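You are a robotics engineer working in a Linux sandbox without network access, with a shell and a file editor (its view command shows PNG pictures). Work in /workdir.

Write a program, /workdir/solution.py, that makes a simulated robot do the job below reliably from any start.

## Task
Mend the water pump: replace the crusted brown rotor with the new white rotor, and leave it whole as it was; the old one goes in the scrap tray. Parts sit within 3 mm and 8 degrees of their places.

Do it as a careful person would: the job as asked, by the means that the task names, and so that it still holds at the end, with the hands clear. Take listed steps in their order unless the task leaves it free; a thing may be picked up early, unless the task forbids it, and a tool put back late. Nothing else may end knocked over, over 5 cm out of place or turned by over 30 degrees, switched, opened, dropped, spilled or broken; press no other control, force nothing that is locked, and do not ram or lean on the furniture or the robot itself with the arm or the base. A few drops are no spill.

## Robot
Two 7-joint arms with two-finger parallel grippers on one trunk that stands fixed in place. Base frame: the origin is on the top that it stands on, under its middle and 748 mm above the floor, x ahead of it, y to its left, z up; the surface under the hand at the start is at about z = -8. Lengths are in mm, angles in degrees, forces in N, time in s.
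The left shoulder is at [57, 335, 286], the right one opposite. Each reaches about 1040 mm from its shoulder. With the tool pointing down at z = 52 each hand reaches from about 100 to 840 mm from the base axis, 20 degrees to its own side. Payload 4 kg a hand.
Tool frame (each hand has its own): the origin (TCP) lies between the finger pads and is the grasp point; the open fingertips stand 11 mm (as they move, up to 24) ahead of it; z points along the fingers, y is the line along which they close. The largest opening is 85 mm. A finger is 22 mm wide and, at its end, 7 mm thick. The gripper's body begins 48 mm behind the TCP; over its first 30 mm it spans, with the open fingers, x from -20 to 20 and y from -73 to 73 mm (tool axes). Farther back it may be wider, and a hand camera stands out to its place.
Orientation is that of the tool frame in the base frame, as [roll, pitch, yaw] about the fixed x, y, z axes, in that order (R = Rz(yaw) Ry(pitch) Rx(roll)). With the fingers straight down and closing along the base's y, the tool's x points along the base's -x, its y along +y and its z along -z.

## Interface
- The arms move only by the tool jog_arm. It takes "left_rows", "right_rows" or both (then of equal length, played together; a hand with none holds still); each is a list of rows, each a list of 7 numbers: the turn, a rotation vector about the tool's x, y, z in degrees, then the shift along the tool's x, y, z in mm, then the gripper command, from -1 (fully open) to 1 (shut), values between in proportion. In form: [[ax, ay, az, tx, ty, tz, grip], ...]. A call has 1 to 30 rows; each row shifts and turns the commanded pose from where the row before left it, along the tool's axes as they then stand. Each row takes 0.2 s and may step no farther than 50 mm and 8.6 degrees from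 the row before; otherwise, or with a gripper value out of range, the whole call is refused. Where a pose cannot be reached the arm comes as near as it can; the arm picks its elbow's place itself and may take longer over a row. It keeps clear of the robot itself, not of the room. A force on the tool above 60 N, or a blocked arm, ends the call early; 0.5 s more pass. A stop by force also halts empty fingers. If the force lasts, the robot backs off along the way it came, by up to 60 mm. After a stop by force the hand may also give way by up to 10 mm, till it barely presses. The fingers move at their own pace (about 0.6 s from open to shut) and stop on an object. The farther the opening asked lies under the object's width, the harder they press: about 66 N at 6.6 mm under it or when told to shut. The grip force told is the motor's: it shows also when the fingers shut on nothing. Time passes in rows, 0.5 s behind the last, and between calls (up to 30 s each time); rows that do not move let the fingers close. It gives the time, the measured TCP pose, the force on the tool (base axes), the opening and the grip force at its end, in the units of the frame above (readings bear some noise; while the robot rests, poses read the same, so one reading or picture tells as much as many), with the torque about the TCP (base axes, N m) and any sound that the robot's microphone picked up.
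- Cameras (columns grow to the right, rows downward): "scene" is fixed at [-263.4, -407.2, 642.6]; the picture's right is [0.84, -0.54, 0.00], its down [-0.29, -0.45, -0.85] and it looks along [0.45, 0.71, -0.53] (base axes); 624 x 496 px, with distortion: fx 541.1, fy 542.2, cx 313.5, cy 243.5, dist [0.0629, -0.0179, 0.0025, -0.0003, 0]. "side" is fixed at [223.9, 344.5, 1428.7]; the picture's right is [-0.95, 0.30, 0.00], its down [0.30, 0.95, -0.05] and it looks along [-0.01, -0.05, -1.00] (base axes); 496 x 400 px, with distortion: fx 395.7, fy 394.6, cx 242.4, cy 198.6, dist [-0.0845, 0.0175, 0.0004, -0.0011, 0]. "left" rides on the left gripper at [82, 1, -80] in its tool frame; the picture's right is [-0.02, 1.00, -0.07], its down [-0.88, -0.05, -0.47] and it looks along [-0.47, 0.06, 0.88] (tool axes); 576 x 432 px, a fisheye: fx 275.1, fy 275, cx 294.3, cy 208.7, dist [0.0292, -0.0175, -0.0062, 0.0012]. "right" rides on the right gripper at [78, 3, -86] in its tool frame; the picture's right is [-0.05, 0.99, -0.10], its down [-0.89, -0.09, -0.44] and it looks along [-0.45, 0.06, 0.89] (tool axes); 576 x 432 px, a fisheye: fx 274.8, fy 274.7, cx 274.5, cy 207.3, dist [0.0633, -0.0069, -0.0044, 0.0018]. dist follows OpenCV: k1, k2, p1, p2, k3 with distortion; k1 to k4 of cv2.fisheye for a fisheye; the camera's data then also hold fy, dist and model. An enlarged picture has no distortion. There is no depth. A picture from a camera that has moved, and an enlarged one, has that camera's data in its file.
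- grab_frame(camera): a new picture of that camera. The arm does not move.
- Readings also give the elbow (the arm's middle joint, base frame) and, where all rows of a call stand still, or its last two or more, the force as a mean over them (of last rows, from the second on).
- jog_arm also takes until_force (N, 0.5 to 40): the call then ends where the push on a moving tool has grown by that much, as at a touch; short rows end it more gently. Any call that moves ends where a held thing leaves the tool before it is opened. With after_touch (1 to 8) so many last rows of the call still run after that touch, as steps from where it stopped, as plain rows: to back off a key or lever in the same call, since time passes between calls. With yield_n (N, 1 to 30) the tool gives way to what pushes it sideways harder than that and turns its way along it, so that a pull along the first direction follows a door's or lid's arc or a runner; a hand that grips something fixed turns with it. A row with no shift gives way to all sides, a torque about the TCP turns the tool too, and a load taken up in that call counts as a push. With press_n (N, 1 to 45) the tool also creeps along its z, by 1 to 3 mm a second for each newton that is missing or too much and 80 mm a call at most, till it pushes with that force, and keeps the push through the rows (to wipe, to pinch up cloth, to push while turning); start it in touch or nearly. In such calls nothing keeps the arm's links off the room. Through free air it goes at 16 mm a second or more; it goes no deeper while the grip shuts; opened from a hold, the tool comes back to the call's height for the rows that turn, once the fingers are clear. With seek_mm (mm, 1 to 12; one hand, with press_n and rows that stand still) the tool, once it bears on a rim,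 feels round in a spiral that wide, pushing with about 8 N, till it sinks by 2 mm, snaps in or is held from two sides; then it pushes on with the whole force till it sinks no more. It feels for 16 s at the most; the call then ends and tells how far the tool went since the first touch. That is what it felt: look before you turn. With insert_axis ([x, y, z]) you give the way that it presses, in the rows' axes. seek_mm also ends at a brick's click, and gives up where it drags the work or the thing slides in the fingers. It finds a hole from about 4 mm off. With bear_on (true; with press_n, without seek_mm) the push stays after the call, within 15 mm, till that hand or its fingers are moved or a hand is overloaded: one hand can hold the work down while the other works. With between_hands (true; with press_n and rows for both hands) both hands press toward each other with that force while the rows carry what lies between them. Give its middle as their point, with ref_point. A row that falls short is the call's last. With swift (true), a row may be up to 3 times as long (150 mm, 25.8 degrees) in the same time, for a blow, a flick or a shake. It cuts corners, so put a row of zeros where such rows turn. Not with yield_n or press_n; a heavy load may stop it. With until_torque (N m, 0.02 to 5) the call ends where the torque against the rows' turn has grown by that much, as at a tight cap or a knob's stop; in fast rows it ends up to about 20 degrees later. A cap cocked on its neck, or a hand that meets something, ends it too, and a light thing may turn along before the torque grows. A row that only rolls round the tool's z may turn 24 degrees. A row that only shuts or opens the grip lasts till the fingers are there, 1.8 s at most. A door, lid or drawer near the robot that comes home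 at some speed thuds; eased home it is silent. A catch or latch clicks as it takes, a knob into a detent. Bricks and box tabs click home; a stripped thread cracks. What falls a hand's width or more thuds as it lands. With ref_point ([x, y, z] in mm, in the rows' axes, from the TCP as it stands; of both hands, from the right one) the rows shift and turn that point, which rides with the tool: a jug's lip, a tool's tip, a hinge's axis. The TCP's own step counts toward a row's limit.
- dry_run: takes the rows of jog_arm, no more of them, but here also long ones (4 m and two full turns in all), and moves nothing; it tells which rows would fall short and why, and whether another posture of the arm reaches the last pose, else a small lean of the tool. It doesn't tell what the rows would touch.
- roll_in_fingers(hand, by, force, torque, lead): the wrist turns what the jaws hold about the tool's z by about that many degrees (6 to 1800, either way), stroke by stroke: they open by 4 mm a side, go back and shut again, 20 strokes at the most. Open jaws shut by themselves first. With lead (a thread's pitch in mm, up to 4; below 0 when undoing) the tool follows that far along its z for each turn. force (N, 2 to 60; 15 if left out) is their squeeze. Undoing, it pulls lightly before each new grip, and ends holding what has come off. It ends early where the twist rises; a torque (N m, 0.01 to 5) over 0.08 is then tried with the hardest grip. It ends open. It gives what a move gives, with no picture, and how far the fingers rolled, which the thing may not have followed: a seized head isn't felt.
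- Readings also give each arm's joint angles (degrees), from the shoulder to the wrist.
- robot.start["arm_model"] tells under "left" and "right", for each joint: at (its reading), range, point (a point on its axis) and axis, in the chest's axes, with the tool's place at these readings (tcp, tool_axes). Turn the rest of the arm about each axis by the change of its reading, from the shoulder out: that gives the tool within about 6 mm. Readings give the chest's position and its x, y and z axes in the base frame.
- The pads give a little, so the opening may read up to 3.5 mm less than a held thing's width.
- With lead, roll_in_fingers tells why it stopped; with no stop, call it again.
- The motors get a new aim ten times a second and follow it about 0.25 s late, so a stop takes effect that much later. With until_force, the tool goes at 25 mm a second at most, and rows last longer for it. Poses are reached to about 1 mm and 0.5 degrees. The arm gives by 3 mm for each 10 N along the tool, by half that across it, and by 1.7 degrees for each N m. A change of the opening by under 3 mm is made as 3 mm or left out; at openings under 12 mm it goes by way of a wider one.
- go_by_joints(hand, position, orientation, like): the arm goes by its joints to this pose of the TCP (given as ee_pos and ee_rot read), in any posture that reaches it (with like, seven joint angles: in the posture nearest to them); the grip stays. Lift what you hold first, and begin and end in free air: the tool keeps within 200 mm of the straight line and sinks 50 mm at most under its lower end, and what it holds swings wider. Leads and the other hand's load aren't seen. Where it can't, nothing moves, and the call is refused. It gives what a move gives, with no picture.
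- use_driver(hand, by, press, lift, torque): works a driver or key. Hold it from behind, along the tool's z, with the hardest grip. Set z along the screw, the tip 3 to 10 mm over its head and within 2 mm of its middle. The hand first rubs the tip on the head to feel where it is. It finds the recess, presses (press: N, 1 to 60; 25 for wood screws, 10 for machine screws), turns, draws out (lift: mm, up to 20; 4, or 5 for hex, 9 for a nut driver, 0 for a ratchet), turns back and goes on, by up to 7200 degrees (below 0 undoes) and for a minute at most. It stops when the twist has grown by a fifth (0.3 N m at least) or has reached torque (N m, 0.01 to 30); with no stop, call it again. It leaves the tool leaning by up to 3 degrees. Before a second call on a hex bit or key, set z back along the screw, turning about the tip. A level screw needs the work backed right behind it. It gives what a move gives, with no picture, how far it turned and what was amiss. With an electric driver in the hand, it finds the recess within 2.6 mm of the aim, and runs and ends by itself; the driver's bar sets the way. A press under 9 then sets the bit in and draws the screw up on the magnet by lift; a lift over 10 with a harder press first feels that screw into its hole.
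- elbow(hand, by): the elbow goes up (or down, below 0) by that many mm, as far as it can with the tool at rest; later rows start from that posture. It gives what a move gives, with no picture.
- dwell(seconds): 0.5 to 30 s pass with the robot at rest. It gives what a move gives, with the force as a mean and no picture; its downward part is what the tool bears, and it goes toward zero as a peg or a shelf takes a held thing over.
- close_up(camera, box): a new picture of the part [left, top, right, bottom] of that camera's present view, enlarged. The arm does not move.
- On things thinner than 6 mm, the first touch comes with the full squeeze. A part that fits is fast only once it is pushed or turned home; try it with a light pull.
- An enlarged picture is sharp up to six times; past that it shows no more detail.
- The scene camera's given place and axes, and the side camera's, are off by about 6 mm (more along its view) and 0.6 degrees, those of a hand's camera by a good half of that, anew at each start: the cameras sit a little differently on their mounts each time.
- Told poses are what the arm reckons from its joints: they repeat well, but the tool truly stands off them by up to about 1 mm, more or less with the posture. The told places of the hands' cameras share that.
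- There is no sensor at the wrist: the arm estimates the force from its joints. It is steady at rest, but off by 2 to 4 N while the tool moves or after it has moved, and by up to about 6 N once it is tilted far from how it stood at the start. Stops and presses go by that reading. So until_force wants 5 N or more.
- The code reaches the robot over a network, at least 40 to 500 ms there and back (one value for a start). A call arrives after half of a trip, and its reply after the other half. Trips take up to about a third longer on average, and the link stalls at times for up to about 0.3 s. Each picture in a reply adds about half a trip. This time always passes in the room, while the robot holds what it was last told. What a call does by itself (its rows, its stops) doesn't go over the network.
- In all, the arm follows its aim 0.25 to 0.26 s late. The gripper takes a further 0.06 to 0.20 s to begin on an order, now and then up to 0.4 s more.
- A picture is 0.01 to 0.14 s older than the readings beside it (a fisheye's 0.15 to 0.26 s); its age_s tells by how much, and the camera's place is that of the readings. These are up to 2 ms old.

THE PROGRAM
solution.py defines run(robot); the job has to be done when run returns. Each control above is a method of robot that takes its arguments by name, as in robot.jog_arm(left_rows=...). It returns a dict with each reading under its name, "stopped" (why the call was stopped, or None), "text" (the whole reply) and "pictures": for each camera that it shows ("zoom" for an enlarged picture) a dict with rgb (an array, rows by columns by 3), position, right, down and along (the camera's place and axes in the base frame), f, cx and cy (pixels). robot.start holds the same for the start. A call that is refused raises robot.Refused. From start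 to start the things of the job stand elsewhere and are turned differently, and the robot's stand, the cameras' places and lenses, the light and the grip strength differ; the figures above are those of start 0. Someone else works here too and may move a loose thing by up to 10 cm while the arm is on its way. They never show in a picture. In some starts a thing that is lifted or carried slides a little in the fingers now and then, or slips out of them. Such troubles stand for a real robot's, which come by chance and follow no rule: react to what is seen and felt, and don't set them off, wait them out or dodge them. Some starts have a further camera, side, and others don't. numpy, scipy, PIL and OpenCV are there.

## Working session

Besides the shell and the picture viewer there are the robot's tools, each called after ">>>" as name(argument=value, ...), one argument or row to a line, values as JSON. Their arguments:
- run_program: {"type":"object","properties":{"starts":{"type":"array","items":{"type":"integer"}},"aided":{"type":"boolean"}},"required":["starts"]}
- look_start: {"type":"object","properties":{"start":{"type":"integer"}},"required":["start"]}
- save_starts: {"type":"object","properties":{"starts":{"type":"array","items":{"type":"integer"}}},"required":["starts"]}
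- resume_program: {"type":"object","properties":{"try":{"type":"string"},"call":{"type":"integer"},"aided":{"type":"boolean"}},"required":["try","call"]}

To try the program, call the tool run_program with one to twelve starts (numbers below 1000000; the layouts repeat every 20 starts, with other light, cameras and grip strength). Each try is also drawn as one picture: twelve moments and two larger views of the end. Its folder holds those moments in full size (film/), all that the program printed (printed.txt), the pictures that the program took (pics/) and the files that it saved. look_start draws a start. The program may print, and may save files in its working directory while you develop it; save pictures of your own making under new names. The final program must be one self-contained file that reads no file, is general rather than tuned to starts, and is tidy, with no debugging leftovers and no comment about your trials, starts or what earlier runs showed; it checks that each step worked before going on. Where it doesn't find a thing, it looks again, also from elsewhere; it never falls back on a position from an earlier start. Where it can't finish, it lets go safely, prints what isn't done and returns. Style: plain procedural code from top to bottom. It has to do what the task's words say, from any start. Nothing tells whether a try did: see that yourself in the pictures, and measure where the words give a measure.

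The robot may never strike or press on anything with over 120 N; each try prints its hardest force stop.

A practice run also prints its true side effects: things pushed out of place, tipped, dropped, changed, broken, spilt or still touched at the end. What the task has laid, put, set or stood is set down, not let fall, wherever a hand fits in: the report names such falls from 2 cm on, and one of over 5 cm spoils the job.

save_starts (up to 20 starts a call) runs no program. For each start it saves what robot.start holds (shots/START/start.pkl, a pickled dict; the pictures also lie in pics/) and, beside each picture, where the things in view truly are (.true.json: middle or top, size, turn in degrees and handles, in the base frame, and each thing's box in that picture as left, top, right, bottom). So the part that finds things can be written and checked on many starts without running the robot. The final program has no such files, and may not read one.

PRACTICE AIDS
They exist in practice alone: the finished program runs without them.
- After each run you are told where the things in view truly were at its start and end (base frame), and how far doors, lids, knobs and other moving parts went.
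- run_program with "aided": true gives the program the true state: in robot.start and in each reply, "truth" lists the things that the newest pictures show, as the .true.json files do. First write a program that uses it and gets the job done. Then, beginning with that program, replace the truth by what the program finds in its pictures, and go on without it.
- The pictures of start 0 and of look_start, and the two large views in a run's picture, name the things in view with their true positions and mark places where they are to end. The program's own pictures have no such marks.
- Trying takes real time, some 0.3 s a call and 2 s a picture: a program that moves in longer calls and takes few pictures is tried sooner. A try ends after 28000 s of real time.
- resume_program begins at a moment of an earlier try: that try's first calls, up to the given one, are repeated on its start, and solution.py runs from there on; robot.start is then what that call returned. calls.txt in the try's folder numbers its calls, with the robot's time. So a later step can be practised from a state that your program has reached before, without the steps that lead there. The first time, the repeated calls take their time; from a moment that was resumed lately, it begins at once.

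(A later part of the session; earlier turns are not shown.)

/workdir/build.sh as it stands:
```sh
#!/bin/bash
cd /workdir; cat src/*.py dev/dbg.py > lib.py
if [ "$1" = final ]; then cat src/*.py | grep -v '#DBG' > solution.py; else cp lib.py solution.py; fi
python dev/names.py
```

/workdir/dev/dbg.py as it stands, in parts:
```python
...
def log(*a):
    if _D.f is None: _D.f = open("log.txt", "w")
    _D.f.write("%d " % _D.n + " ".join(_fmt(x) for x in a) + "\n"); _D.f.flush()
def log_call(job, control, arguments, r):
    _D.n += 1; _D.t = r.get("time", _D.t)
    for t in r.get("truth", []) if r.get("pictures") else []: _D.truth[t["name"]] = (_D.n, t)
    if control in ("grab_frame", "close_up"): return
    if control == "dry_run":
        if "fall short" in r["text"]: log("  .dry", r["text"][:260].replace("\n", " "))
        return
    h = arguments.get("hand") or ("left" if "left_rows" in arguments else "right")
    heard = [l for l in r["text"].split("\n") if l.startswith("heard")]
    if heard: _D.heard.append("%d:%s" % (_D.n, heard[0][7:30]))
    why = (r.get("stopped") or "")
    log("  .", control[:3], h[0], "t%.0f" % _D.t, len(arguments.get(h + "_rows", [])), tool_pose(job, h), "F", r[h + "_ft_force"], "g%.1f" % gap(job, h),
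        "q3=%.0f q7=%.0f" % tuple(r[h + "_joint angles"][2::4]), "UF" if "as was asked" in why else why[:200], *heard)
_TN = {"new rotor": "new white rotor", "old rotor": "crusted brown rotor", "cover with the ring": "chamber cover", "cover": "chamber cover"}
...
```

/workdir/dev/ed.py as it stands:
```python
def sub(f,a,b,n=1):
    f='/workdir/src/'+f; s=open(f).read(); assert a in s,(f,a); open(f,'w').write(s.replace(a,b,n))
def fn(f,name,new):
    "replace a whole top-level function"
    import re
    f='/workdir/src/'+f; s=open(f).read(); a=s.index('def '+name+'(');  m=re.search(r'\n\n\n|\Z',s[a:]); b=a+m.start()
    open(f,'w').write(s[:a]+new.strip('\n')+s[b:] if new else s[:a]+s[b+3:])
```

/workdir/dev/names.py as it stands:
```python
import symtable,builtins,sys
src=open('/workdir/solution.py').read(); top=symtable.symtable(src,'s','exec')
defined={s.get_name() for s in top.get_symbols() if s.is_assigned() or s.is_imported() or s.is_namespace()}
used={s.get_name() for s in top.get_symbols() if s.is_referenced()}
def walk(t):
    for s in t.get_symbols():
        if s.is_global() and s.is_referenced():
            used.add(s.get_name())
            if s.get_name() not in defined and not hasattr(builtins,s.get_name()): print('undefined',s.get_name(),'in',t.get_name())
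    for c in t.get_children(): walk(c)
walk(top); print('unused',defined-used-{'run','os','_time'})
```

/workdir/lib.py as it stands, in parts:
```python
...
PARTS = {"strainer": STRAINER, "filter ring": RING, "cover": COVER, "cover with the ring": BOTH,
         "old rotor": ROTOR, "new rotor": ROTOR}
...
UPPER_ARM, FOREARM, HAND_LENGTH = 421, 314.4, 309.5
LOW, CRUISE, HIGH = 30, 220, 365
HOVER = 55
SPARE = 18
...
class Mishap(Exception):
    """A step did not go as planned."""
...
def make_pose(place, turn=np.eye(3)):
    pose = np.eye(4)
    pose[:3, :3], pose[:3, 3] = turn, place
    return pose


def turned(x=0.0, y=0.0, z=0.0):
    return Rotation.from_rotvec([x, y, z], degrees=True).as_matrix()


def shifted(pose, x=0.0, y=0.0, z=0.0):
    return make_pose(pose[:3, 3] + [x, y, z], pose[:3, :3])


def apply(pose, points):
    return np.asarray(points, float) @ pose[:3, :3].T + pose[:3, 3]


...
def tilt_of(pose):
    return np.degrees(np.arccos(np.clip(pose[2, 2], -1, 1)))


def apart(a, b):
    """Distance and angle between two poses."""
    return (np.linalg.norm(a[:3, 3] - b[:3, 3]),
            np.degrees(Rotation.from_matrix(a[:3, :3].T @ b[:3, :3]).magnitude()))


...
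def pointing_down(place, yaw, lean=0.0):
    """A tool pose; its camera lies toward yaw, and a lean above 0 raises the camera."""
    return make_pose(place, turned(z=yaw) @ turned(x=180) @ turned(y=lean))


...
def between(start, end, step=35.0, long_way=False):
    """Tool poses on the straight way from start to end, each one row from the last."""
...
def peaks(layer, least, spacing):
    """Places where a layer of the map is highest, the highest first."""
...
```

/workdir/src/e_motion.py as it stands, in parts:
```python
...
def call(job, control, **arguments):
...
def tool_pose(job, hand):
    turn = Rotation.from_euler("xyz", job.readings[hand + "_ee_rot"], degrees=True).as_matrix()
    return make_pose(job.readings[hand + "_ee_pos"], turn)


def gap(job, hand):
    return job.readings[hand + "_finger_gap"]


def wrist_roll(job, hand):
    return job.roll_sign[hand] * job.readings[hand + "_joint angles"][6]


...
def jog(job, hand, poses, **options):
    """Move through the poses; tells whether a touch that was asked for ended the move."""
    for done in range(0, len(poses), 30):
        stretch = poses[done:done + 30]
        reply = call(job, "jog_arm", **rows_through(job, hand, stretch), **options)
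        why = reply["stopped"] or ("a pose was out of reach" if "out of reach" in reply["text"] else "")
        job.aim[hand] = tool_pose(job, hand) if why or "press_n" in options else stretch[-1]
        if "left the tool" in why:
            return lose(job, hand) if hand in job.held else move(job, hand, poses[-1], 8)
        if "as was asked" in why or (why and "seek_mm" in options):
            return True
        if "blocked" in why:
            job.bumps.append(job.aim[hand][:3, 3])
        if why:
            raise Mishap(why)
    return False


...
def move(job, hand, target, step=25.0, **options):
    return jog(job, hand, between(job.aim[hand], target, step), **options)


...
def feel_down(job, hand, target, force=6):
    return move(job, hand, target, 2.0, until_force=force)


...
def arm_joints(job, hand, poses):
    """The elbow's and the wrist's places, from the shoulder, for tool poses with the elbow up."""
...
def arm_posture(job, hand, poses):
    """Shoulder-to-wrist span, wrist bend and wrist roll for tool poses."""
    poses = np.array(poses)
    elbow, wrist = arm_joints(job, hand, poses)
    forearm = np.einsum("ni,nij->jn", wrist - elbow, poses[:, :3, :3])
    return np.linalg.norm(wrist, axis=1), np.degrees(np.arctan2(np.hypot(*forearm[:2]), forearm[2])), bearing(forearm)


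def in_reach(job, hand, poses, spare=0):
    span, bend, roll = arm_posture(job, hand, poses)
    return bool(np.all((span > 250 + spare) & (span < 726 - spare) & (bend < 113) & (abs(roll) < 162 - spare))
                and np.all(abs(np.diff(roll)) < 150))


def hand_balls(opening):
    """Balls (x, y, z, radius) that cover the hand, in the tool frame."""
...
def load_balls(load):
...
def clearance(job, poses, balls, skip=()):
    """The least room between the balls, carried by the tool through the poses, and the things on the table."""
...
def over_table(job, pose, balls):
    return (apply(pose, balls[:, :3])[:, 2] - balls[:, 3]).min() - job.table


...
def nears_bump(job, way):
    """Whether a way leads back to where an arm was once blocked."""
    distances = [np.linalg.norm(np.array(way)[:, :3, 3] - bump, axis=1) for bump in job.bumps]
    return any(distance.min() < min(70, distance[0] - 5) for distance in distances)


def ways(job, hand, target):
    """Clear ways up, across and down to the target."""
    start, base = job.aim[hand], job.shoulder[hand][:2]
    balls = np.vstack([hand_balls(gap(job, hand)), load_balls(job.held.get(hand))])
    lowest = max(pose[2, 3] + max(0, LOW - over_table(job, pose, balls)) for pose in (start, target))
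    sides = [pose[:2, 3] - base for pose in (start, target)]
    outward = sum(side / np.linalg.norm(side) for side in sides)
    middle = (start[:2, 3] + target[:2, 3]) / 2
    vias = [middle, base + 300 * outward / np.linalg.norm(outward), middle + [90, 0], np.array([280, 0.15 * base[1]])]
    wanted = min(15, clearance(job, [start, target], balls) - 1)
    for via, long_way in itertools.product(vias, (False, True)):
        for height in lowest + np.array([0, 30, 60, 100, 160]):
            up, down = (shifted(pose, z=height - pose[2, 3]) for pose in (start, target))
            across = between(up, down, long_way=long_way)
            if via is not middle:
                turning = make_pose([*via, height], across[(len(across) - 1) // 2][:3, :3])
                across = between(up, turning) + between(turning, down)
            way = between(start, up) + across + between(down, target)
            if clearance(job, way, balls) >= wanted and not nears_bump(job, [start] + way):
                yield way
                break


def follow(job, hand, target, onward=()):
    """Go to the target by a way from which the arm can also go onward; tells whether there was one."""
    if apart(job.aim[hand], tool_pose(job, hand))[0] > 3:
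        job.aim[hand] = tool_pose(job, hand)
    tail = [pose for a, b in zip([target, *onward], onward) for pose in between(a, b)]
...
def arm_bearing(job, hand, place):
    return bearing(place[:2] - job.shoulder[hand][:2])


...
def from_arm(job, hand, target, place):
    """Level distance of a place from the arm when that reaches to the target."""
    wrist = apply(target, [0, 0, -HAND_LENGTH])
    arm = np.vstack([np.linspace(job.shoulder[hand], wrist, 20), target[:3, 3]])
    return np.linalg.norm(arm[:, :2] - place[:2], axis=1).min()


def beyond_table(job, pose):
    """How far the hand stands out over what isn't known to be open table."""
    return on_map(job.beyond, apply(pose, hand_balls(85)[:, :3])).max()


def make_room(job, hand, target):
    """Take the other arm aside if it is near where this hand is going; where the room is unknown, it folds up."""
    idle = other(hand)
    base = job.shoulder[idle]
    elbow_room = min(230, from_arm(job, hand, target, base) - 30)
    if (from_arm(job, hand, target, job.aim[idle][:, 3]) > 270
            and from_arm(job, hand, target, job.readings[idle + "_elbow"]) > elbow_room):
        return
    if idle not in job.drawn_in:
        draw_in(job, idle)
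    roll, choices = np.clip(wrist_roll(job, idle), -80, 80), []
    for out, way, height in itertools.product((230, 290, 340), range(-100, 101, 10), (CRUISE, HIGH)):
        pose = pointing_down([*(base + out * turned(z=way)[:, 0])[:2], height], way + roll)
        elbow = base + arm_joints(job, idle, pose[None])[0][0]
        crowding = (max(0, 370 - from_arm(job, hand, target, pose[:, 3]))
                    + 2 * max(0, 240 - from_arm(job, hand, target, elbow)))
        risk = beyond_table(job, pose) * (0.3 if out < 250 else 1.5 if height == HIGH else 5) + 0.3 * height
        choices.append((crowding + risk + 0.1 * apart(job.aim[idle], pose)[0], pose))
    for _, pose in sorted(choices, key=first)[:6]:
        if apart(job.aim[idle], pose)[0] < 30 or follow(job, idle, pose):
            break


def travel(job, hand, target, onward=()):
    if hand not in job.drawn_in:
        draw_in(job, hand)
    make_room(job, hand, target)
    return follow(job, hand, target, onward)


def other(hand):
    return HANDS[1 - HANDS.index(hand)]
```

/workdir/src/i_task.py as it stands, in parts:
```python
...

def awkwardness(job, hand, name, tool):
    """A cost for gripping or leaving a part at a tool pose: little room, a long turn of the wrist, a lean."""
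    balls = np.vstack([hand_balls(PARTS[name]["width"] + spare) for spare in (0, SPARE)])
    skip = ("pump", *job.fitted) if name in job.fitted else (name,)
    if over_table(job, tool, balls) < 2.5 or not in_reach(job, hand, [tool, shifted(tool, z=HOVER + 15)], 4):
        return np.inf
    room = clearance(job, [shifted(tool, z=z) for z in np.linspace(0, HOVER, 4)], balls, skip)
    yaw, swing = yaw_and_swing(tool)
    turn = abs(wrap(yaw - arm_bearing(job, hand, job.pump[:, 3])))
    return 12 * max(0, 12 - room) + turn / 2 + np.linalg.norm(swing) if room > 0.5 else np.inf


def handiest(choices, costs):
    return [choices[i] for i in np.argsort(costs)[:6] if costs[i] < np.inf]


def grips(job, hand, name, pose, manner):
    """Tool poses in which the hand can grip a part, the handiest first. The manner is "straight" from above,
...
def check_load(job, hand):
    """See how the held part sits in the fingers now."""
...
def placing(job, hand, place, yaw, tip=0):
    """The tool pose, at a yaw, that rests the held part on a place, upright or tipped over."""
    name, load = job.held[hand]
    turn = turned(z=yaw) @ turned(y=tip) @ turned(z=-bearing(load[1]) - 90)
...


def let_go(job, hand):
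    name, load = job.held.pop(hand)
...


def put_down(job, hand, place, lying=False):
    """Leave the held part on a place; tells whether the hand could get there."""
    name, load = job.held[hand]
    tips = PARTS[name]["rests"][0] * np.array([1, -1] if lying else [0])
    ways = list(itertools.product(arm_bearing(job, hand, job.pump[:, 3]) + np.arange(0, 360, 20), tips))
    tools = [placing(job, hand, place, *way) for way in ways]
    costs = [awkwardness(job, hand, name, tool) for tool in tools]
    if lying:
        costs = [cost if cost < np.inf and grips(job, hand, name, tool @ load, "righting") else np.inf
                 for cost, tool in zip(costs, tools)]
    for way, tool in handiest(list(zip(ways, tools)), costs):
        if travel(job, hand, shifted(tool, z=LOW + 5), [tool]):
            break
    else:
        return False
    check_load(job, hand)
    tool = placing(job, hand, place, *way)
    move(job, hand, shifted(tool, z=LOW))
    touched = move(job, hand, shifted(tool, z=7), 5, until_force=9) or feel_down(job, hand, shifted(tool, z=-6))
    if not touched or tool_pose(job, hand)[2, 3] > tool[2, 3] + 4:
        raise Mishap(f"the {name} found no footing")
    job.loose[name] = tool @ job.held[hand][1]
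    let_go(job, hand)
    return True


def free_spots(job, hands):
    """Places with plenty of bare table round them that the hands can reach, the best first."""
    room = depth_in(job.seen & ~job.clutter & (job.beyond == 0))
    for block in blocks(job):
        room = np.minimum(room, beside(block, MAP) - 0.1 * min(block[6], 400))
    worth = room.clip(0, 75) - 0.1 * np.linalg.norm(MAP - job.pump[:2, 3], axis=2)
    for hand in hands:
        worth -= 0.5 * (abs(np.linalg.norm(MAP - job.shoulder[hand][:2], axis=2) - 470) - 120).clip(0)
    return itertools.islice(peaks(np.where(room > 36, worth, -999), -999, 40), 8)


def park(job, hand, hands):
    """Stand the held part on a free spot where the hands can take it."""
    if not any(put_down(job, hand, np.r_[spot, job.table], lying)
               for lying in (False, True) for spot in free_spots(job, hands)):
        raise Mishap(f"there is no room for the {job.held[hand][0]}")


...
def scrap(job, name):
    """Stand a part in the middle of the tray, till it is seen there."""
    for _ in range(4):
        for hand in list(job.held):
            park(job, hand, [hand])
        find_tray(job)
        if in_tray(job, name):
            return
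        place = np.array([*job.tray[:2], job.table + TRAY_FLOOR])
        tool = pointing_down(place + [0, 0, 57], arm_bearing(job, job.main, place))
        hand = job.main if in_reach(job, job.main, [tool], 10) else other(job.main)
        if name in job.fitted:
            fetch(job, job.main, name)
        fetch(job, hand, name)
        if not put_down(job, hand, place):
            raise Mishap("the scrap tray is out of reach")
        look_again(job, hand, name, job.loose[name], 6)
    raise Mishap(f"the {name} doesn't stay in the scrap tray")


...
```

View /workdir/runs/017_start74/film.png

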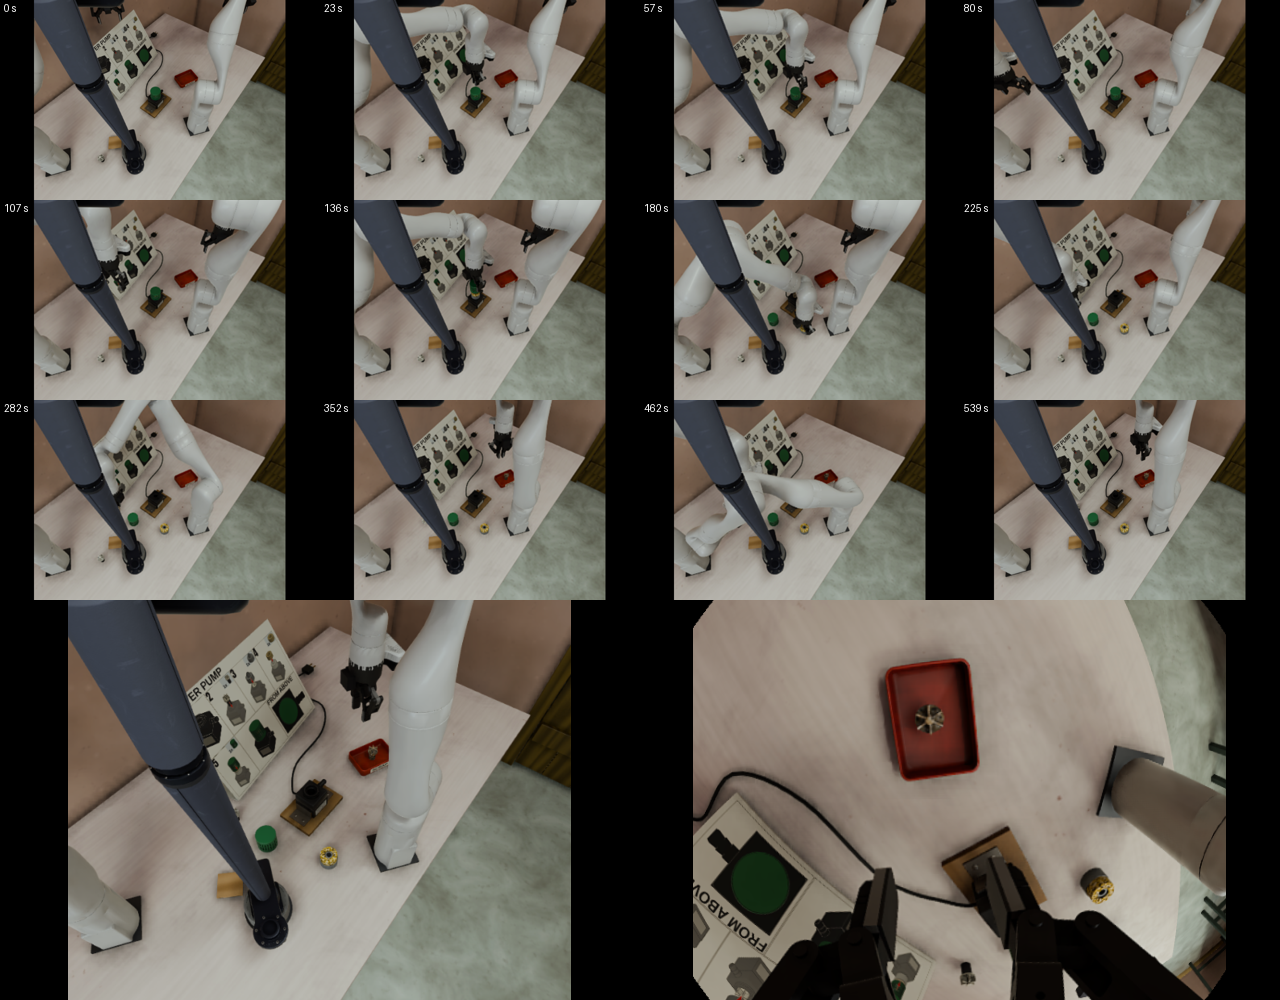

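```bash
cd /workdir/dev && python - <<'E'
from ed import *
sub('e_motion.py','''        if "blocked" in why:''','''        if "blocked" in why and job.aim[hand][2, 3] > CRUISE - 20:''')
fn('e_motion.py','ways','''
def ways(job, hand, target):
    """Clear ways to the target: up, across and down, or else straight."""
    start, base = job.aim[hand], job.shoulder[hand][:2]
    balls = np.vstack([hand_balls(gap(job, hand)), load_balls(job.held.get(hand))])
    lowest = max(pose[2, 3] + max(0, LOW - over_table(job, pose, balls)) for pose in (start, target))
    sides = [pose[:2, 3] - base for pose in (start, target)]
    outward = sum(side / np.linalg.norm(side) for side in sides)
    middle = (start[:2, 3] + target[:2, 3]) / 2
    vias = [middle, base + 300 * outward / np.linalg.norm(outward), middle + [90, 0], np.array([280, 0.15 * base[1]])]
    wanted = min(15, clearance(job, [start, target], balls) - 1)

    def clear(way):
        return clearance(job, way, balls) >= wanted and not nears_bump(job, [start] + way)

    def arch(via, long_way, height):
        up, down = (shifted(pose, z=height - pose[2, 3]) for pose in (start, target))
        across = between(up, down, long_way=long_way)
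        if via is not middle:
            turning = make_pose([*via, height], across[(len(across) - 1) // 2][:3, :3])
            across = between(up, turning) + between(turning, down)
        return between(start, up) + across + between(down, target)

    for choice in itertools.product(vias, (False, True)):
        yield from itertools.islice(filter(clear, (arch(*choice, lowest + z) for z in (0, 30, 60, 100, 160))), 1)
    yield from filter(clear, [between(start, target)])
''')
sub('e_motion.py','''        job.aim[hand] = tool_pose(job, hand)
    tail = [''','''        job.aim[hand] = tool_pose(job, hand)
    rise = max(0, CRUISE - 10 - job.aim[hand][2, 3])
    if abs(job.readings[hand + "_joint angles"][2]) > (65 if rise else 40):
        move(job, hand, shifted(job.aim[hand], z=rise))
        untwist(job, hand, job.aim[hand])
    tail = [''')
fn('e_motion.py','draw_in','''
def untwist(job, hand, pose):
    """Go by the joints to a pose in free air, with the arm in one upright plane; tells whether it could."""
    way = arm_bearing(job, hand, apply(pose, [0, 0, -HAND_LENGTH]))
    roll, sign = arm_posture(job, hand, [pose])[2][0], job.roll_sign[hand]
    try:
        call(job, "go_by_joints", hand=hand, position=pose[:3, 3].tolist(),
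             orientation=Rotation.from_matrix(pose[:3, :3]).as_euler("xyz", degrees=True).tolist(),
             like=np.array([sign * way, 0, 0, 95, 0, 85, sign * roll]).tolist())
    except Mishap:
        log("go_by_joints refused") #DBG
        return False
    job.aim[hand] = tool_pose(job, hand)
    return True


def draw_in(job, hand):
    """Bring a hand from where it hangs at the start toward its shoulder."""
    if hand not in job.drawn_in:
        job.drawn_in.add(hand)
        way = arm_bearing(job, hand, job.aim[hand][:, 3])
        place = job.shoulder[hand] + 310 * turned(z=way)[:, 0]
        pose = pointing_down([*place[:2], HIGH], way + np.clip(wrist_roll(job, hand), -120, 120))
        if not untwist(job, hand, pose):
            follow(job, hand, pose)
''')
fn('e_motion.py','make_room','''
def make_room(job, hand, target):
    """Take the other arm aside if it is near where this hand is going; tells whether it is out of the way."""
    idle = other(hand)
    base = job.shoulder[idle]
    elbow_room = min(230, from_arm(job, hand, target, base) - 30)
    if (from_arm(job, hand, target, job.aim[idle][:, 3]) > 270
            and from_arm(job, hand, target, job.readings[idle + "_elbow"]) > elbow_room):
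        return True
    draw_in(job, idle)
    roll, choices = np.clip(wrist_roll(job, idle), -80, 80), []
    for out, way in itertools.product((230, 290, 340), range(-100, 101, 10)):
        pose = pointing_down([*(base + out * turned(z=way)[:, 0])[:2], CRUISE], way + roll)
        elbow = base + arm_joints(job, idle, pose[None])[0][0]
        crowding = (max(0, 370 - from_arm(job, hand, target, pose[:, 3]))
                    + 2 * max(0, 240 - from_arm(job, hand, target, elbow)))
        risk = beyond_table(job, pose) * (0.3 if out < 250 else 5)
        choices.append((crowding + risk + 0.1 * apart(job.aim[idle], pose)[0], pose))
    for _, pose in sorted(choices, key=first)[:4]:
        if apart(job.aim[idle], pose)[0] < 30 or follow(job, idle, pose):
            break
    return from_arm(job, hand, target, job.aim[idle][:, 3]) > 200


def travel(job, hand, target, onward=()):
    draw_in(job, hand)
    return make_room(job, hand, target) and follow(job, hand, target, onward)
''')
s=open('/workdir/src/e_motion.py').read()
old='''def travel(job, hand, target, onward=()):
    if hand not in job.drawn_in:
        draw_in(job, hand)
    make_room(job, hand, target)
    return follow(job, hand, target, onward)


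'''
assert old in s; open('/workdir/src/e_motion.py','w').write(s.replace(old,''))
fn('i_task.py','awkwardness','''
def awkwardness(job, hand, name, tool):
    """A cost for gripping or leaving a part at a tool pose: little room for the hand or the arm, a long turn of
    the wrist, a lean."""
    balls = np.vstack([hand_balls(PARTS[name]["width"] + spare) for spare in (0, SPARE)])
    skip = ("pump", *job.fitted) if name in job.fitted else (name,)
    if over_table(job, tool, balls) < 2.5 or not in_reach(job, hand, [tool, shifted(tool, z=HOVER + 15)], 4):
        return np.inf
    room = clearance(job, [shifted(tool, z=z) for z in np.linspace(0, HOVER, 4)], balls, skip)
    trunk, other_arm = (from_arm(job, hand, tool, place) for place in (np.zeros(2), job.shoulder[other(hand)]))
    if room < 0.5 or trunk < 25:
        return np.inf
    turn, lean = abs(arm_posture(job, hand, [tool])[2][0]), 180 - tilt_of(tool)
    return 12 * max(0, 12 - room) + 2 * max(0, 130 - trunk) + max(0, 220 - other_arm) + turn / 2 + lean
''')
fn('i_task.py','put_down','''
def put_down(job, hand, places, lying=False):
    """Leave the held part on one of some places, the first preferred; tells whether the hand could get to any."""
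    name, load = job.held[hand]
    tips = PARTS[name]["rests"][0] * np.array([1, -1]) if lying else (0, 11, -11)
    choices, costs = [], []
    for (rank, place), yaw, tip in itertools.product(enumerate(places), range(0, 360, 20), tips):
        tool = placing(job, hand, place, yaw, tip)
        cost = awkwardness(job, hand, name, tool) + 6 * rank + 8 * abs(tip)
        if cost < np.inf and (not lying or grips(job, hand, name, tool @ load, "righting")):
            choices.append((tool, place, yaw, tip))
            costs.append(cost)
    for tool, place, yaw, tip in handiest(choices, costs):
        if travel(job, hand, shifted(tool, z=LOW + 5), [tool]):
            break
    else:
        return False
    check_load(job, hand)
    tool = placing(job, hand, place, yaw, tip)
    move(job, hand, shifted(tool, z=LOW))
    touched = move(job, hand, shifted(tool, z=7), 5, until_force=9) or feel_down(job, hand, shifted(tool, z=-6))
    if not touched or tool_pose(job, hand)[2, 3] > tool[2, 3] + 4:
        raise Mishap(f"the {name} found no footing")
    job.loose[name] = placing(job, hand, place, yaw, tip * lying) @ job.held[hand][1]
    let_go(job, hand)
    return True
''')
sub('i_task.py','''    return itertools.islice(peaks(np.where(room > 36, worth, -999), -999, 40), 8)''',
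'''    spots = itertools.islice(peaks(np.where(room > 36, worth, -999), -999, 45), 14)
    return [np.r_[spot, job.table] for spot in spots]''')
sub('i_task.py','''    if not any(put_down(job, hand, np.r_[spot, job.table], lying)
               for lying in (False, True) for spot in free_spots(job, hands)):''',
'''    if not any(put_down(job, hand, free_spots(job, hands), lying) for lying in (False, True)):''')
sub('i_task.py','put_down(job, hand, place):','put_down(job, hand, [place]):')
sub('i_task.py','np.argsort(costs)[:6]','np.argsort(costs)[:10]')
s=open('dbg.py').read().replace('''"q3=%.0f q7=%.0f" % tuple(r[h + "_joint angles"][2::4]),''','''"q3=%.0f q7=%.0f" % tuple(r[h + "_joint angles"][2::4]), "e%.0f" % np.linalg.norm(job.shoulder[h] + arm_joints(job, h, tool_pose(job, h)[None])[0][0] - r[h + "_elbow"]),''');open('dbg.py','w').write(s)
E
cd ..; ./build.sh; grep -n "from_arm" -A5 src/e_motion.py | head -8
```

```text
unused set()
292:def from_arm(job, hand, target, place):
293-    """Level distance of a place from the arm when that reaches to the target."""
294-    wrist = apply(target, [0, 0, -HAND_LENGTH])
295-    arm = np.vstack([np.linspace(job.shoulder[hand], wrist, 20), target[:3, 3]])
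296-    return np.linalg.norm(arm[:, :2] - place[:2], axis=1).min()
297-
--
308:    elbow_room = min(230, from_arm(job, hand, target, base) - 30)
```

```bash
cd /workdir && ./build.sh && wc -l src/*.py && ls runs | tail -5
```

```text
unused set()
   15 src/a_head.py
   52 src/b_parts.py
  109 src/c_geom.py
  183 src/d_fit.py
  335 src/e_motion.py
   31 src/f_pics.py
  122 src/g_map.py
  254 src/h_find.py
  322 src/i_task.py
   43 src/y_begin.py
 1466 total
017_start78
017_start79
017_start80
017_start83
017_start91
```

```bash
cd /workdir && cat src/a_head.py src/b_parts.py src/c_geom.py src/d_fit.py
```

```text
"""Mend the water pump: swap its crusted rotor for the new one and close it again.

Lengths are in mm and angles in degrees. A pose is a 4 x 4 matrix in the base frame;
a part's own frame has its origin in the middle of its foot and z along its axis.
"""
import itertools
import re
from contextlib import suppress
from types import SimpleNamespace

import cv2
import numpy as np
from scipy.optimize import least_squares
from scipy.spatial.transform import Rotation

# The parts. tubes: (inner radius, outer radius, bottom, top); rims: (radius, height) of sharp edges;
# vanes: (length, half thickness, bottom, top); rests: the tilts at which the part can lie; width: between
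# the pads; bite: from the fingertips to the middle of the grip; hold, waist: the height of that middle in a grip
# straight from above and in any other; seat: the foot's height over the table in the whole pump; guide: how
# far above its seat the part can first meet the pump.
ROTOR = dict(tubes=[(0, 9.1, 0.6, 29.2), (0, 14, 29.2, 32), (0, 4, 32, 47)],
             rims=[(9.1, 0.6), (14, 29.2), (14, 32), (4, 47), (3, 48)], vanes=(13.7, 0.9, 32, 43.8), rests=[81],
             height=48, radius=14, width=25, bite=4.5, hold=39, waist=32, seat=50, guide=33)
RING = dict(tubes=[(10, 21, 0, 18)], rims=[(21, 0), (21, 18), (10, 0), (10, 18)], rests=[90],
            height=18, radius=21, width=42, bite=6.5, hold=10, waist=15.5, seat=99, guide=16)
COVER = dict(tubes=[(19.5, 22, 0, 19), (6, 22, 19, 21), (6, 9, 21, 36)],
             rims=[(22, 0), (19.5, 0), (22, 21), (9, 21), (9, 36), (6, 36)], rests=[90, 131, 180],
             height=36, radius=22, width=44, bite=7, hold=11, waist=17, seat=78, guide=21, snaps=True)
STRAINER = dict(tubes=[(23, 26, 0.5, 45), (0, 26, 45, 47)], rims=[(26, 0.5), (23, 0), (26, 47), (25, 48)],
                rests=[90, 180], height=48, radius=26, width=52, bite=13, hold=30, waist=30, seat=74, guide=44,
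                snaps=True)
BOTH = dict(COVER, tubes=COVER["tubes"] + [(10, 21, 21, 39)], rims=COVER["rims"] + [(21, 21), (21, 39), (10, 39)],
            rests=[91, 180], height=39)
BOTH["halves"] = (dict(BOTH, sides=BOTH["tubes"][3:], rims=BOTH["rims"][6:]),
                  dict(BOTH, sides=COVER["tubes"], rims=COVER["rims"]))
PARTS = {"strainer": STRAINER, "filter ring": RING, "cover": COVER, "cover with the ring": BOTH,
         "old rotor": ROTOR, "new rotor": ROTOR}

BOARD, TRAY_FLOOR = 12, 4

# Upright blocks: (x, y, yaw, half length, half width, rounding, height over the table).
PUMP_BLOCKS = [(0, 0, 0, 68, 48, 0, BOARD), (0, 0, 0, 36, 32, 0, 74), (46, 0, 0, 18, 9, 0, 66),
               (0, 0, 0, 0, 0, 23, 83)]
ROBOT_BLOCKS = [(0, 0, 0, 0, 0, 57, 80), (-8, 0, 0, 88, 30, 0, 118), (0, 0, 0, 0, 0, 22, 1200)]

HANDS = ("left", "right")
UPPER_ARM, FOREARM, HAND_LENGTH = 421, 314.4, 309.5
LOW, CRUISE, HIGH = 30, 220, 365
HOVER = 55
SPARE = 18
TRIES = 8
FOUND, SURE = 0.6, 0.8
LOOKOUTS = [(230, 0), (230, 300), (230, -300), (60, 130), (130, 560), (60, -130), (130, -560), (380, 0)]

# The map of the table top: rows run along x, columns along y.
CELL, MAP_CORNER = 2.0, np.array([-160.0, -840.0])
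MAP = MAP_CORNER + CELL * np.dstack(np.mgrid[:400, :840])


class Mishap(Exception):
    """A step did not go as planned."""


class Missing(Mishap):
    """A thing can't be found anywhere."""


# ---------------------------------------------------------------- geometry

def first(items):
    return items[0]


def make_pose(place, turn=np.eye(3)):
    pose = np.eye(4)
    pose[:3, :3], pose[:3, 3] = turn, place
    return pose


def turned(x=0.0, y=0.0, z=0.0):
    return Rotation.from_rotvec([x, y, z], degrees=True).as_matrix()


def shifted(pose, x=0.0, y=0.0, z=0.0):
    return make_pose(pose[:3, 3] + [x, y, z], pose[:3, :3])


def apply(pose, points):
    return np.asarray(points, float) @ pose[:3, :3].T + pose[:3, 3]


def wrap(angle):
    return (angle + 180) % 360 - 180


def bearing(vector):
    return np.degrees(np.arctan2(vector[1], vector[0]))


def tilt_of(pose):
    return np.degrees(np.arccos(np.clip(pose[2, 2], -1, 1)))


def apart(a, b):
    """Distance and angle between two poses."""
    return (np.linalg.norm(a[:3, 3] - b[:3, 3]),
            np.degrees(Rotation.from_matrix(a[:3, :3].T @ b[:3, :3]).magnitude()))


def camera_axes(picture):
    return np.array([picture["right"], picture["down"], picture["along"]], float).T


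def project(picture, points):
    """Pixels of points in the base frame; what the lens can't see lands far outside."""
    q = (np.asarray(points, float) - picture["position"]) @ camera_axes(picture)
    off = np.hypot(q[..., 0], q[..., 1]) + 1e-9
    angle = np.arctan2(off, q[..., 2])
    k = picture.get("dist")
    if picture.get("model") == "fisheye":
        a2 = angle ** 2
        scale = angle * (1 + a2 * (k[0] + a2 * (k[1] + a2 * (k[2] + a2 * k[3])))) / off
        x, y, seen = q[..., 0] * scale, q[..., 1] * scale, angle < 1.0
    else:
        depth = np.maximum(q[..., 2], 1e-3)
        x, y, seen = q[..., 0] / depth, q[..., 1] / depth, angle < 1.4
        if k is not None:
            r2 = np.minimum(x * x + y * y, 4)
            scale = 1 + r2 * (k[0] + r2 * (k[1] + r2 * k[4]))
            x, y = (x * scale + 2 * k[2] * x * y + k[3] * (r2 + 2 * x * x),
                    y * scale + 2 * k[3] * x * y + k[2] * (r2 + 2 * y * y))
            seen = angle < 0.9
    pixels = np.stack([picture["cx"] + picture["f"] * x, picture["cy"] + picture.get("fy", picture["f"]) * y], -1)
    return np.where(seen[..., None], pixels, -1e4)


def in_frame(picture, pixels, margin=0):
    rows, columns = picture["rgb"].shape[:2]
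    return np.all((pixels >= margin) & (pixels <= np.array([columns, rows]) - 1 - margin), axis=-1)


def sample(image, pixels):
    """Values of an image at a two-dimensional array of pixels."""
    return cv2.remap(image, pixels.astype(np.float32), None, cv2.INTER_LINEAR, borderMode=cv2.BORDER_REPLICATE)


def fingertip(opening):
    """How far the fingertips stand ahead of the TCP."""
    return np.sqrt(57.15 ** 2 - (opening / 2 - 5.2) ** 2) - 32.6


def pointing_down(place, yaw, lean=0.0):
    """A tool pose; its camera lies toward yaw, and a lean above 0 raises the camera."""
    return make_pose(place, turned(z=yaw) @ turned(x=180) @ turned(y=lean))


def yaw_and_swing(pose):
    """A tool's orientation as a turn about the vertical and a swing away from pointing down."""
    turn = pose[:3, :3] @ turned(x=180)
    _, _, z, w = Rotation.from_matrix(turn).as_quat()
    yaw = wrap(2 * np.degrees(np.arctan2(z, w)))
    return yaw, Rotation.from_matrix(turned(z=-yaw) @ turn).as_rotvec(degrees=True)


def between(start, end, step=35.0, long_way=False):
    """Tool poses on the straight way from start to end, each one row from the last."""
    (yaw, swing), (end_yaw, end_swing) = yaw_and_swing(start), yaw_and_swing(end)
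    turn = wrap(end_yaw - yaw)
    turn -= long_way * np.copysign(360, turn)
    way = end[:3, 3] - start[:3, 3]
    count = int(max(np.linalg.norm(way) / step, (abs(turn) + np.linalg.norm(end_swing - swing)) / 8)) + 1
    return [make_pose(start[:3, 3] + s * way,
                      turned(z=yaw + s * turn) @ turned(*(swing + s * (end_swing - swing))) @ turned(x=180))
            for s in np.arange(1, count + 1) / count]


# ---------------------------------------------------------------- fitting a part's outline to pictures

def with_edges(picture):
    """Add the picture's colour gradient, in units of its own grain."""
    smooth = cv2.GaussianBlur(np.sqrt(picture["rgb"].astype(np.float32) + 10), (0, 0), 1.2)
    slope = np.dstack([cv2.Sobel(smooth, -1, 1, 0), cv2.Sobel(smooth, -1, 0, 1)])
    grain = np.percentile(np.linalg.norm(slope[::3, ::3], axis=2), 35)
    return dict(picture, slope=slope / max(grain, 0.12), maps={})


def edge_strength(picture, pixels, normals):
    """Gradient across an expected edge, less the gradient along it."""
    slope = sample(picture["slope"], pixels)
    nx, ny = normals[..., :1], normals[..., 1:]
    across = np.linalg.norm(slope[..., :3] * nx + slope[..., 3:] * ny, axis=-1)
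    along = np.linalg.norm(slope[..., 3:] * nx - slope[..., :3] * ny, axis=-1)
    return np.maximum(across - 1.5 * along, 0)


def inside_part(part, points):
    r, z = np.hypot(points[..., 0], points[..., 1]), points[..., 2]
    solid = np.zeros(r.shape, bool)
    for inner, outer, low, high in part["tubes"]:
        solid |= (r >= inner * 1.01) & (r < outer - 0.1) & (z > low + 0.05) & (z < high - 0.05)
    if "vanes" in part:
        length, half, low, high = part["vanes"]
        side = r * np.sin((np.arctan2(points[..., 1], points[..., 0]) + np.pi / 6) % (np.pi / 3) - np.pi / 6)
        solid |= (r < length - 0.1) & (np.abs(side) < half - 0.1) & (z > low) & (z < high - 0.1)
    return solid


def inside_fingers(opening, points):
    x, y, back = np.abs(points[..., 0]), np.abs(points[..., 1]) - opening / 2, fingertip(opening) - points[..., 2]
    return (((x < 12) & (y > -1) & (y < 16) & (back > -1))
            | ((x < 20) & (y > -1) & (y < 34) & (back > 36)) | ((x < 30) & (y < 34) & (points[..., 2] < -47)))


def outline(part, pose, picture, spacing=1.2):
    """Points on the part's edges that the picture should show (part frame), and their normals in it."""
    eye = apply(np.linalg.inv(pose), picture["position"])
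    points, tangents, lines = [], [], []
    for radius, z in part["rims"]:
        a = np.linspace(0, 2 * np.pi, int(2 * np.pi * radius / spacing), endpoint=False)
        points.append(np.c_[radius * np.cos(a), radius * np.sin(a), np.full(len(a), z)])
        tangents.append(np.c_[-np.sin(a), np.cos(a), np.zeros(len(a))])
    for _, radius, low, high in part.get("sides", part["tubes"]):
        if np.hypot(*eye[:2]) > radius and high - low > 4:
            for side in (-1, 1):
                a = np.arctan2(eye[1], eye[0]) + side * np.arccos(radius / np.hypot(*eye[:2]))
                lines.append([[radius * np.cos(a), radius * np.sin(a), z] for z in (low, high)])
    if "vanes" in part:
        length, half, low, high = part["vanes"]
        vane = [[[length, -half, high], [length, half, high]]]
        for y in (-half, half):
            vane += [[[4.5, y, high], [length, y, high]], [[length, y, low], [length, y, high]]]
        for angle in range(0, 360, 60):
            lines += list(np.array(vane) @ turned(z=angle).T)
    for start, end in np.array(lines, float).reshape(-1, 2, 3):
        length = np.linalg.norm(end - start)
        count = max(2, int(length / spacing))
        points.append(start + (np.arange(count)[:, None] + 0.5) / count * (end - start))
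        tangents.append(np.tile((end - start) / length, (count, 1)))
    points, tangents = np.vstack(points), np.vstack(tangents)
    sight = (eye - points) / np.linalg.norm(eye - points, axis=1, keepdims=True)
    rays = points[:, None] + sight[:, None] * np.r_[0.4, 0.8, 1.3, 2:60:1.0][:, None]
    hidden = inside_part(part, rays)
    if "tool" in picture:
        hidden |= inside_fingers(picture["opening"], apply(np.linalg.inv(picture["tool"]) @ pose, rays))
    pixels = project(picture, apply(pose, points))
    run = project(picture, apply(pose, points + 0.1 * tangents)) - pixels
    keep = ~hidden.any(1) & in_frame(picture, pixels, 4) & (np.abs((sight * tangents).sum(1)) < 0.95)
    normals = np.c_[-run[:, 1], run[:, 0]] / (np.linalg.norm(run, axis=1, keepdims=True) + 1e-9)
    return points[keep], normals[keep]


def middle_of(part, pose):
    return apply(pose, [0, 0, part["height"] / 2])


def pixels_per_mm(picture, place):
    return picture["f"] / max((place - picture["position"]) @ picture["along"], 1)


def nearest_edges(part, pose, picture, reach):
    """The outline's points, their normals, the best edge pixel within reach of each and how clear it is."""
    points, normals = outline(part, pose, picture)
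    if len(points) == 0:
        return points, normals, normals, np.zeros(0)
    pixels = project(picture, apply(pose, points))
    span = max(2.0, reach * pixels_per_mm(picture, middle_of(part, pose)))
    steps = np.linspace(-span, span, 2 * int(2.5 * span) + 1)
    strength = edge_strength(picture, pixels[:, None] + steps[:, None] * normals[:, None], normals[:, None])
    peak = np.zeros(strength.shape, bool)
    peak[:, 1:-1] = (strength[:, 1:-1] > strength[:, :-2]) & (strength[:, 1:-1] >= strength[:, 2:])
    best = np.argmax(peak * np.sqrt(strength) * np.exp(-(steps / span) ** 2), axis=1)
    found = (peak * strength)[np.arange(len(best)), best]
    return points, normals, pixels + steps[best, None] * normals, np.clip((found - 0.7) / 2, 0, 1)


def match(part, pose, picture):
    """Share of the part's outline that lies on edges of the picture."""
    clear = nearest_edges(part, pose, picture, 0.4)[3]
    return clear.sum() / max(len(clear), 80)


def nudged(part, pose, change):
    """The pose after a shift and a turn (base axes) about the part's middle."""
    middle = middle_of(part, pose)
    turn = turned(*change[3:])
    return make_pose(middle + change[:3] + turn @ (pose[:3, 3] - middle), turn @ pose[:3, :3])


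def remounted(picture, change):
    """The picture with its camera shifted and turned along the camera's own axes."""
    axes = camera_axes(picture)
    right, down, along = (axes @ turned(*change[3:])).T
    return dict(picture, position=picture["position"] + axes @ change[:3], right=right, down=down, along=along)


def edge_maps(picture, blur):
    """The picture's edges in twelve directions, blurred by so many pixels."""
    if blur not in picture["maps"]:
        rows, columns = picture["rgb"].shape[:2]
        grid = np.dstack(np.meshgrid(np.arange(columns), np.arange(rows)))
        maps = np.dstack([cv2.GaussianBlur(edge_strength(picture, grid, np.float32([np.cos(a), np.sin(a)])), (0, 0), blur)
                          for a in np.arange(12) * np.pi / 12])
        picture["maps"][blur] = maps / (maps + 2)
    return picture["maps"][blur]


def rough_fit(part, poses, picture, span, axes):
    """Slide each pose over a grid along two axes; gives the poses at their best places, the best first."""
    step = np.clip(span / 15, 0.6, 1.4)
    line = step * np.arange(-round(span / step), round(span / step) + 1)
    shifts = np.array(list(itertools.product(line, line))) @ axes
    maps = edge_maps(picture, max(1, round(0.45 * step * pixels_per_mm(picture, poses[0][:3, 3]))))
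    results = []
    for pose in poses:
        points, normals = outline(part, pose, picture, 2.0)
        pixels = project(picture, apply(pose, points)[None] + shifts[:, None])
        seen = in_frame(picture, pixels)
        at = np.rint(pixels * seen[..., None]).astype(int)
        way = np.rint(np.arctan2(normals[:, 1], normals[:, 0]) / np.pi * 12).astype(int) % 12
        score = (maps[at[..., 1], at[..., 0], way] * seen).sum(1) / max(len(points), 50)
        results.append((score.max(), shifted(pose, *shifts[np.argmax(score)])))
    return [pose for _, pose in sorted(results, key=first, reverse=True)]


def fine_fit(part, pose, picture, freedom):
    """Least-squares fit of the outline; the rows of freedom are the pose's likely changes. Gives (match, pose)."""
    scale, free, x = pixels_per_mm(picture, pose[:3, 3]), np.eye(len(freedom)), np.zeros(len(freedom))
    for reach in (2.0, 1.5, 1.2, 0.9, 0.7, 0.5, 0.5):
        points, normals, found, clear = nearest_edges(part, nudged(part, pose, x @ freedom), picture, reach)
        miss, *tried = (((project(picture, apply(nudged(part, pose, at @ freedom), points)) - found) * normals).sum(1)
                        / scale for at in (x, *(x + 0.01 * free)))
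        slopes = (np.array(tried) - miss) / 0.01
        change = np.zeros(len(free))
        for _ in range(5):
            weighted = slopes * clear / (1 + ((miss + change @ slopes) / (0.3 * reach)) ** 2) ** 2 / 0.3 ** 2
            change = -np.linalg.solve(weighted @ slopes.T + free, weighted @ miss + x)
        x = x + change
    pose = nudged(part, pose, x @ freedom)
    return match(part, pose, picture), pose


def best_fit(part, poses, picture, span, play, axes=np.eye(3)[:2]):
    """The best (match, pose) near any of the poses; play is how far height and tilt may be off."""
    fits = [(0, poses[0])]
    for pose in rough_fit(part, poses, picture, span, axes)[:6 + len(poses) // 24] if picture else ():
        freedom = np.vstack([np.diag([5, 5, *play, play[1], 6 * np.hypot(*pose[:2, 2])]),
                             [0, 0, 0, *(6 * pose[:3, 2] * ("vanes" in part))]])
        if "halves" in part:
            ring, cover = part["halves"]
            ring_score, pose = fine_fit(ring, pose, picture, freedom)
            across = pose[:3, :2].T
            score, pose = fine_fit(cover, rough_fit(cover, [pose], picture, 1.2, across)[0], picture,
                                   np.c_[across, 0 * across])
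            fits.append(((score + ring_score) / 2, pose))
        else:
            fits.append(fine_fit(part, pose, picture, freedom))
    return max(fits, key=first)
```

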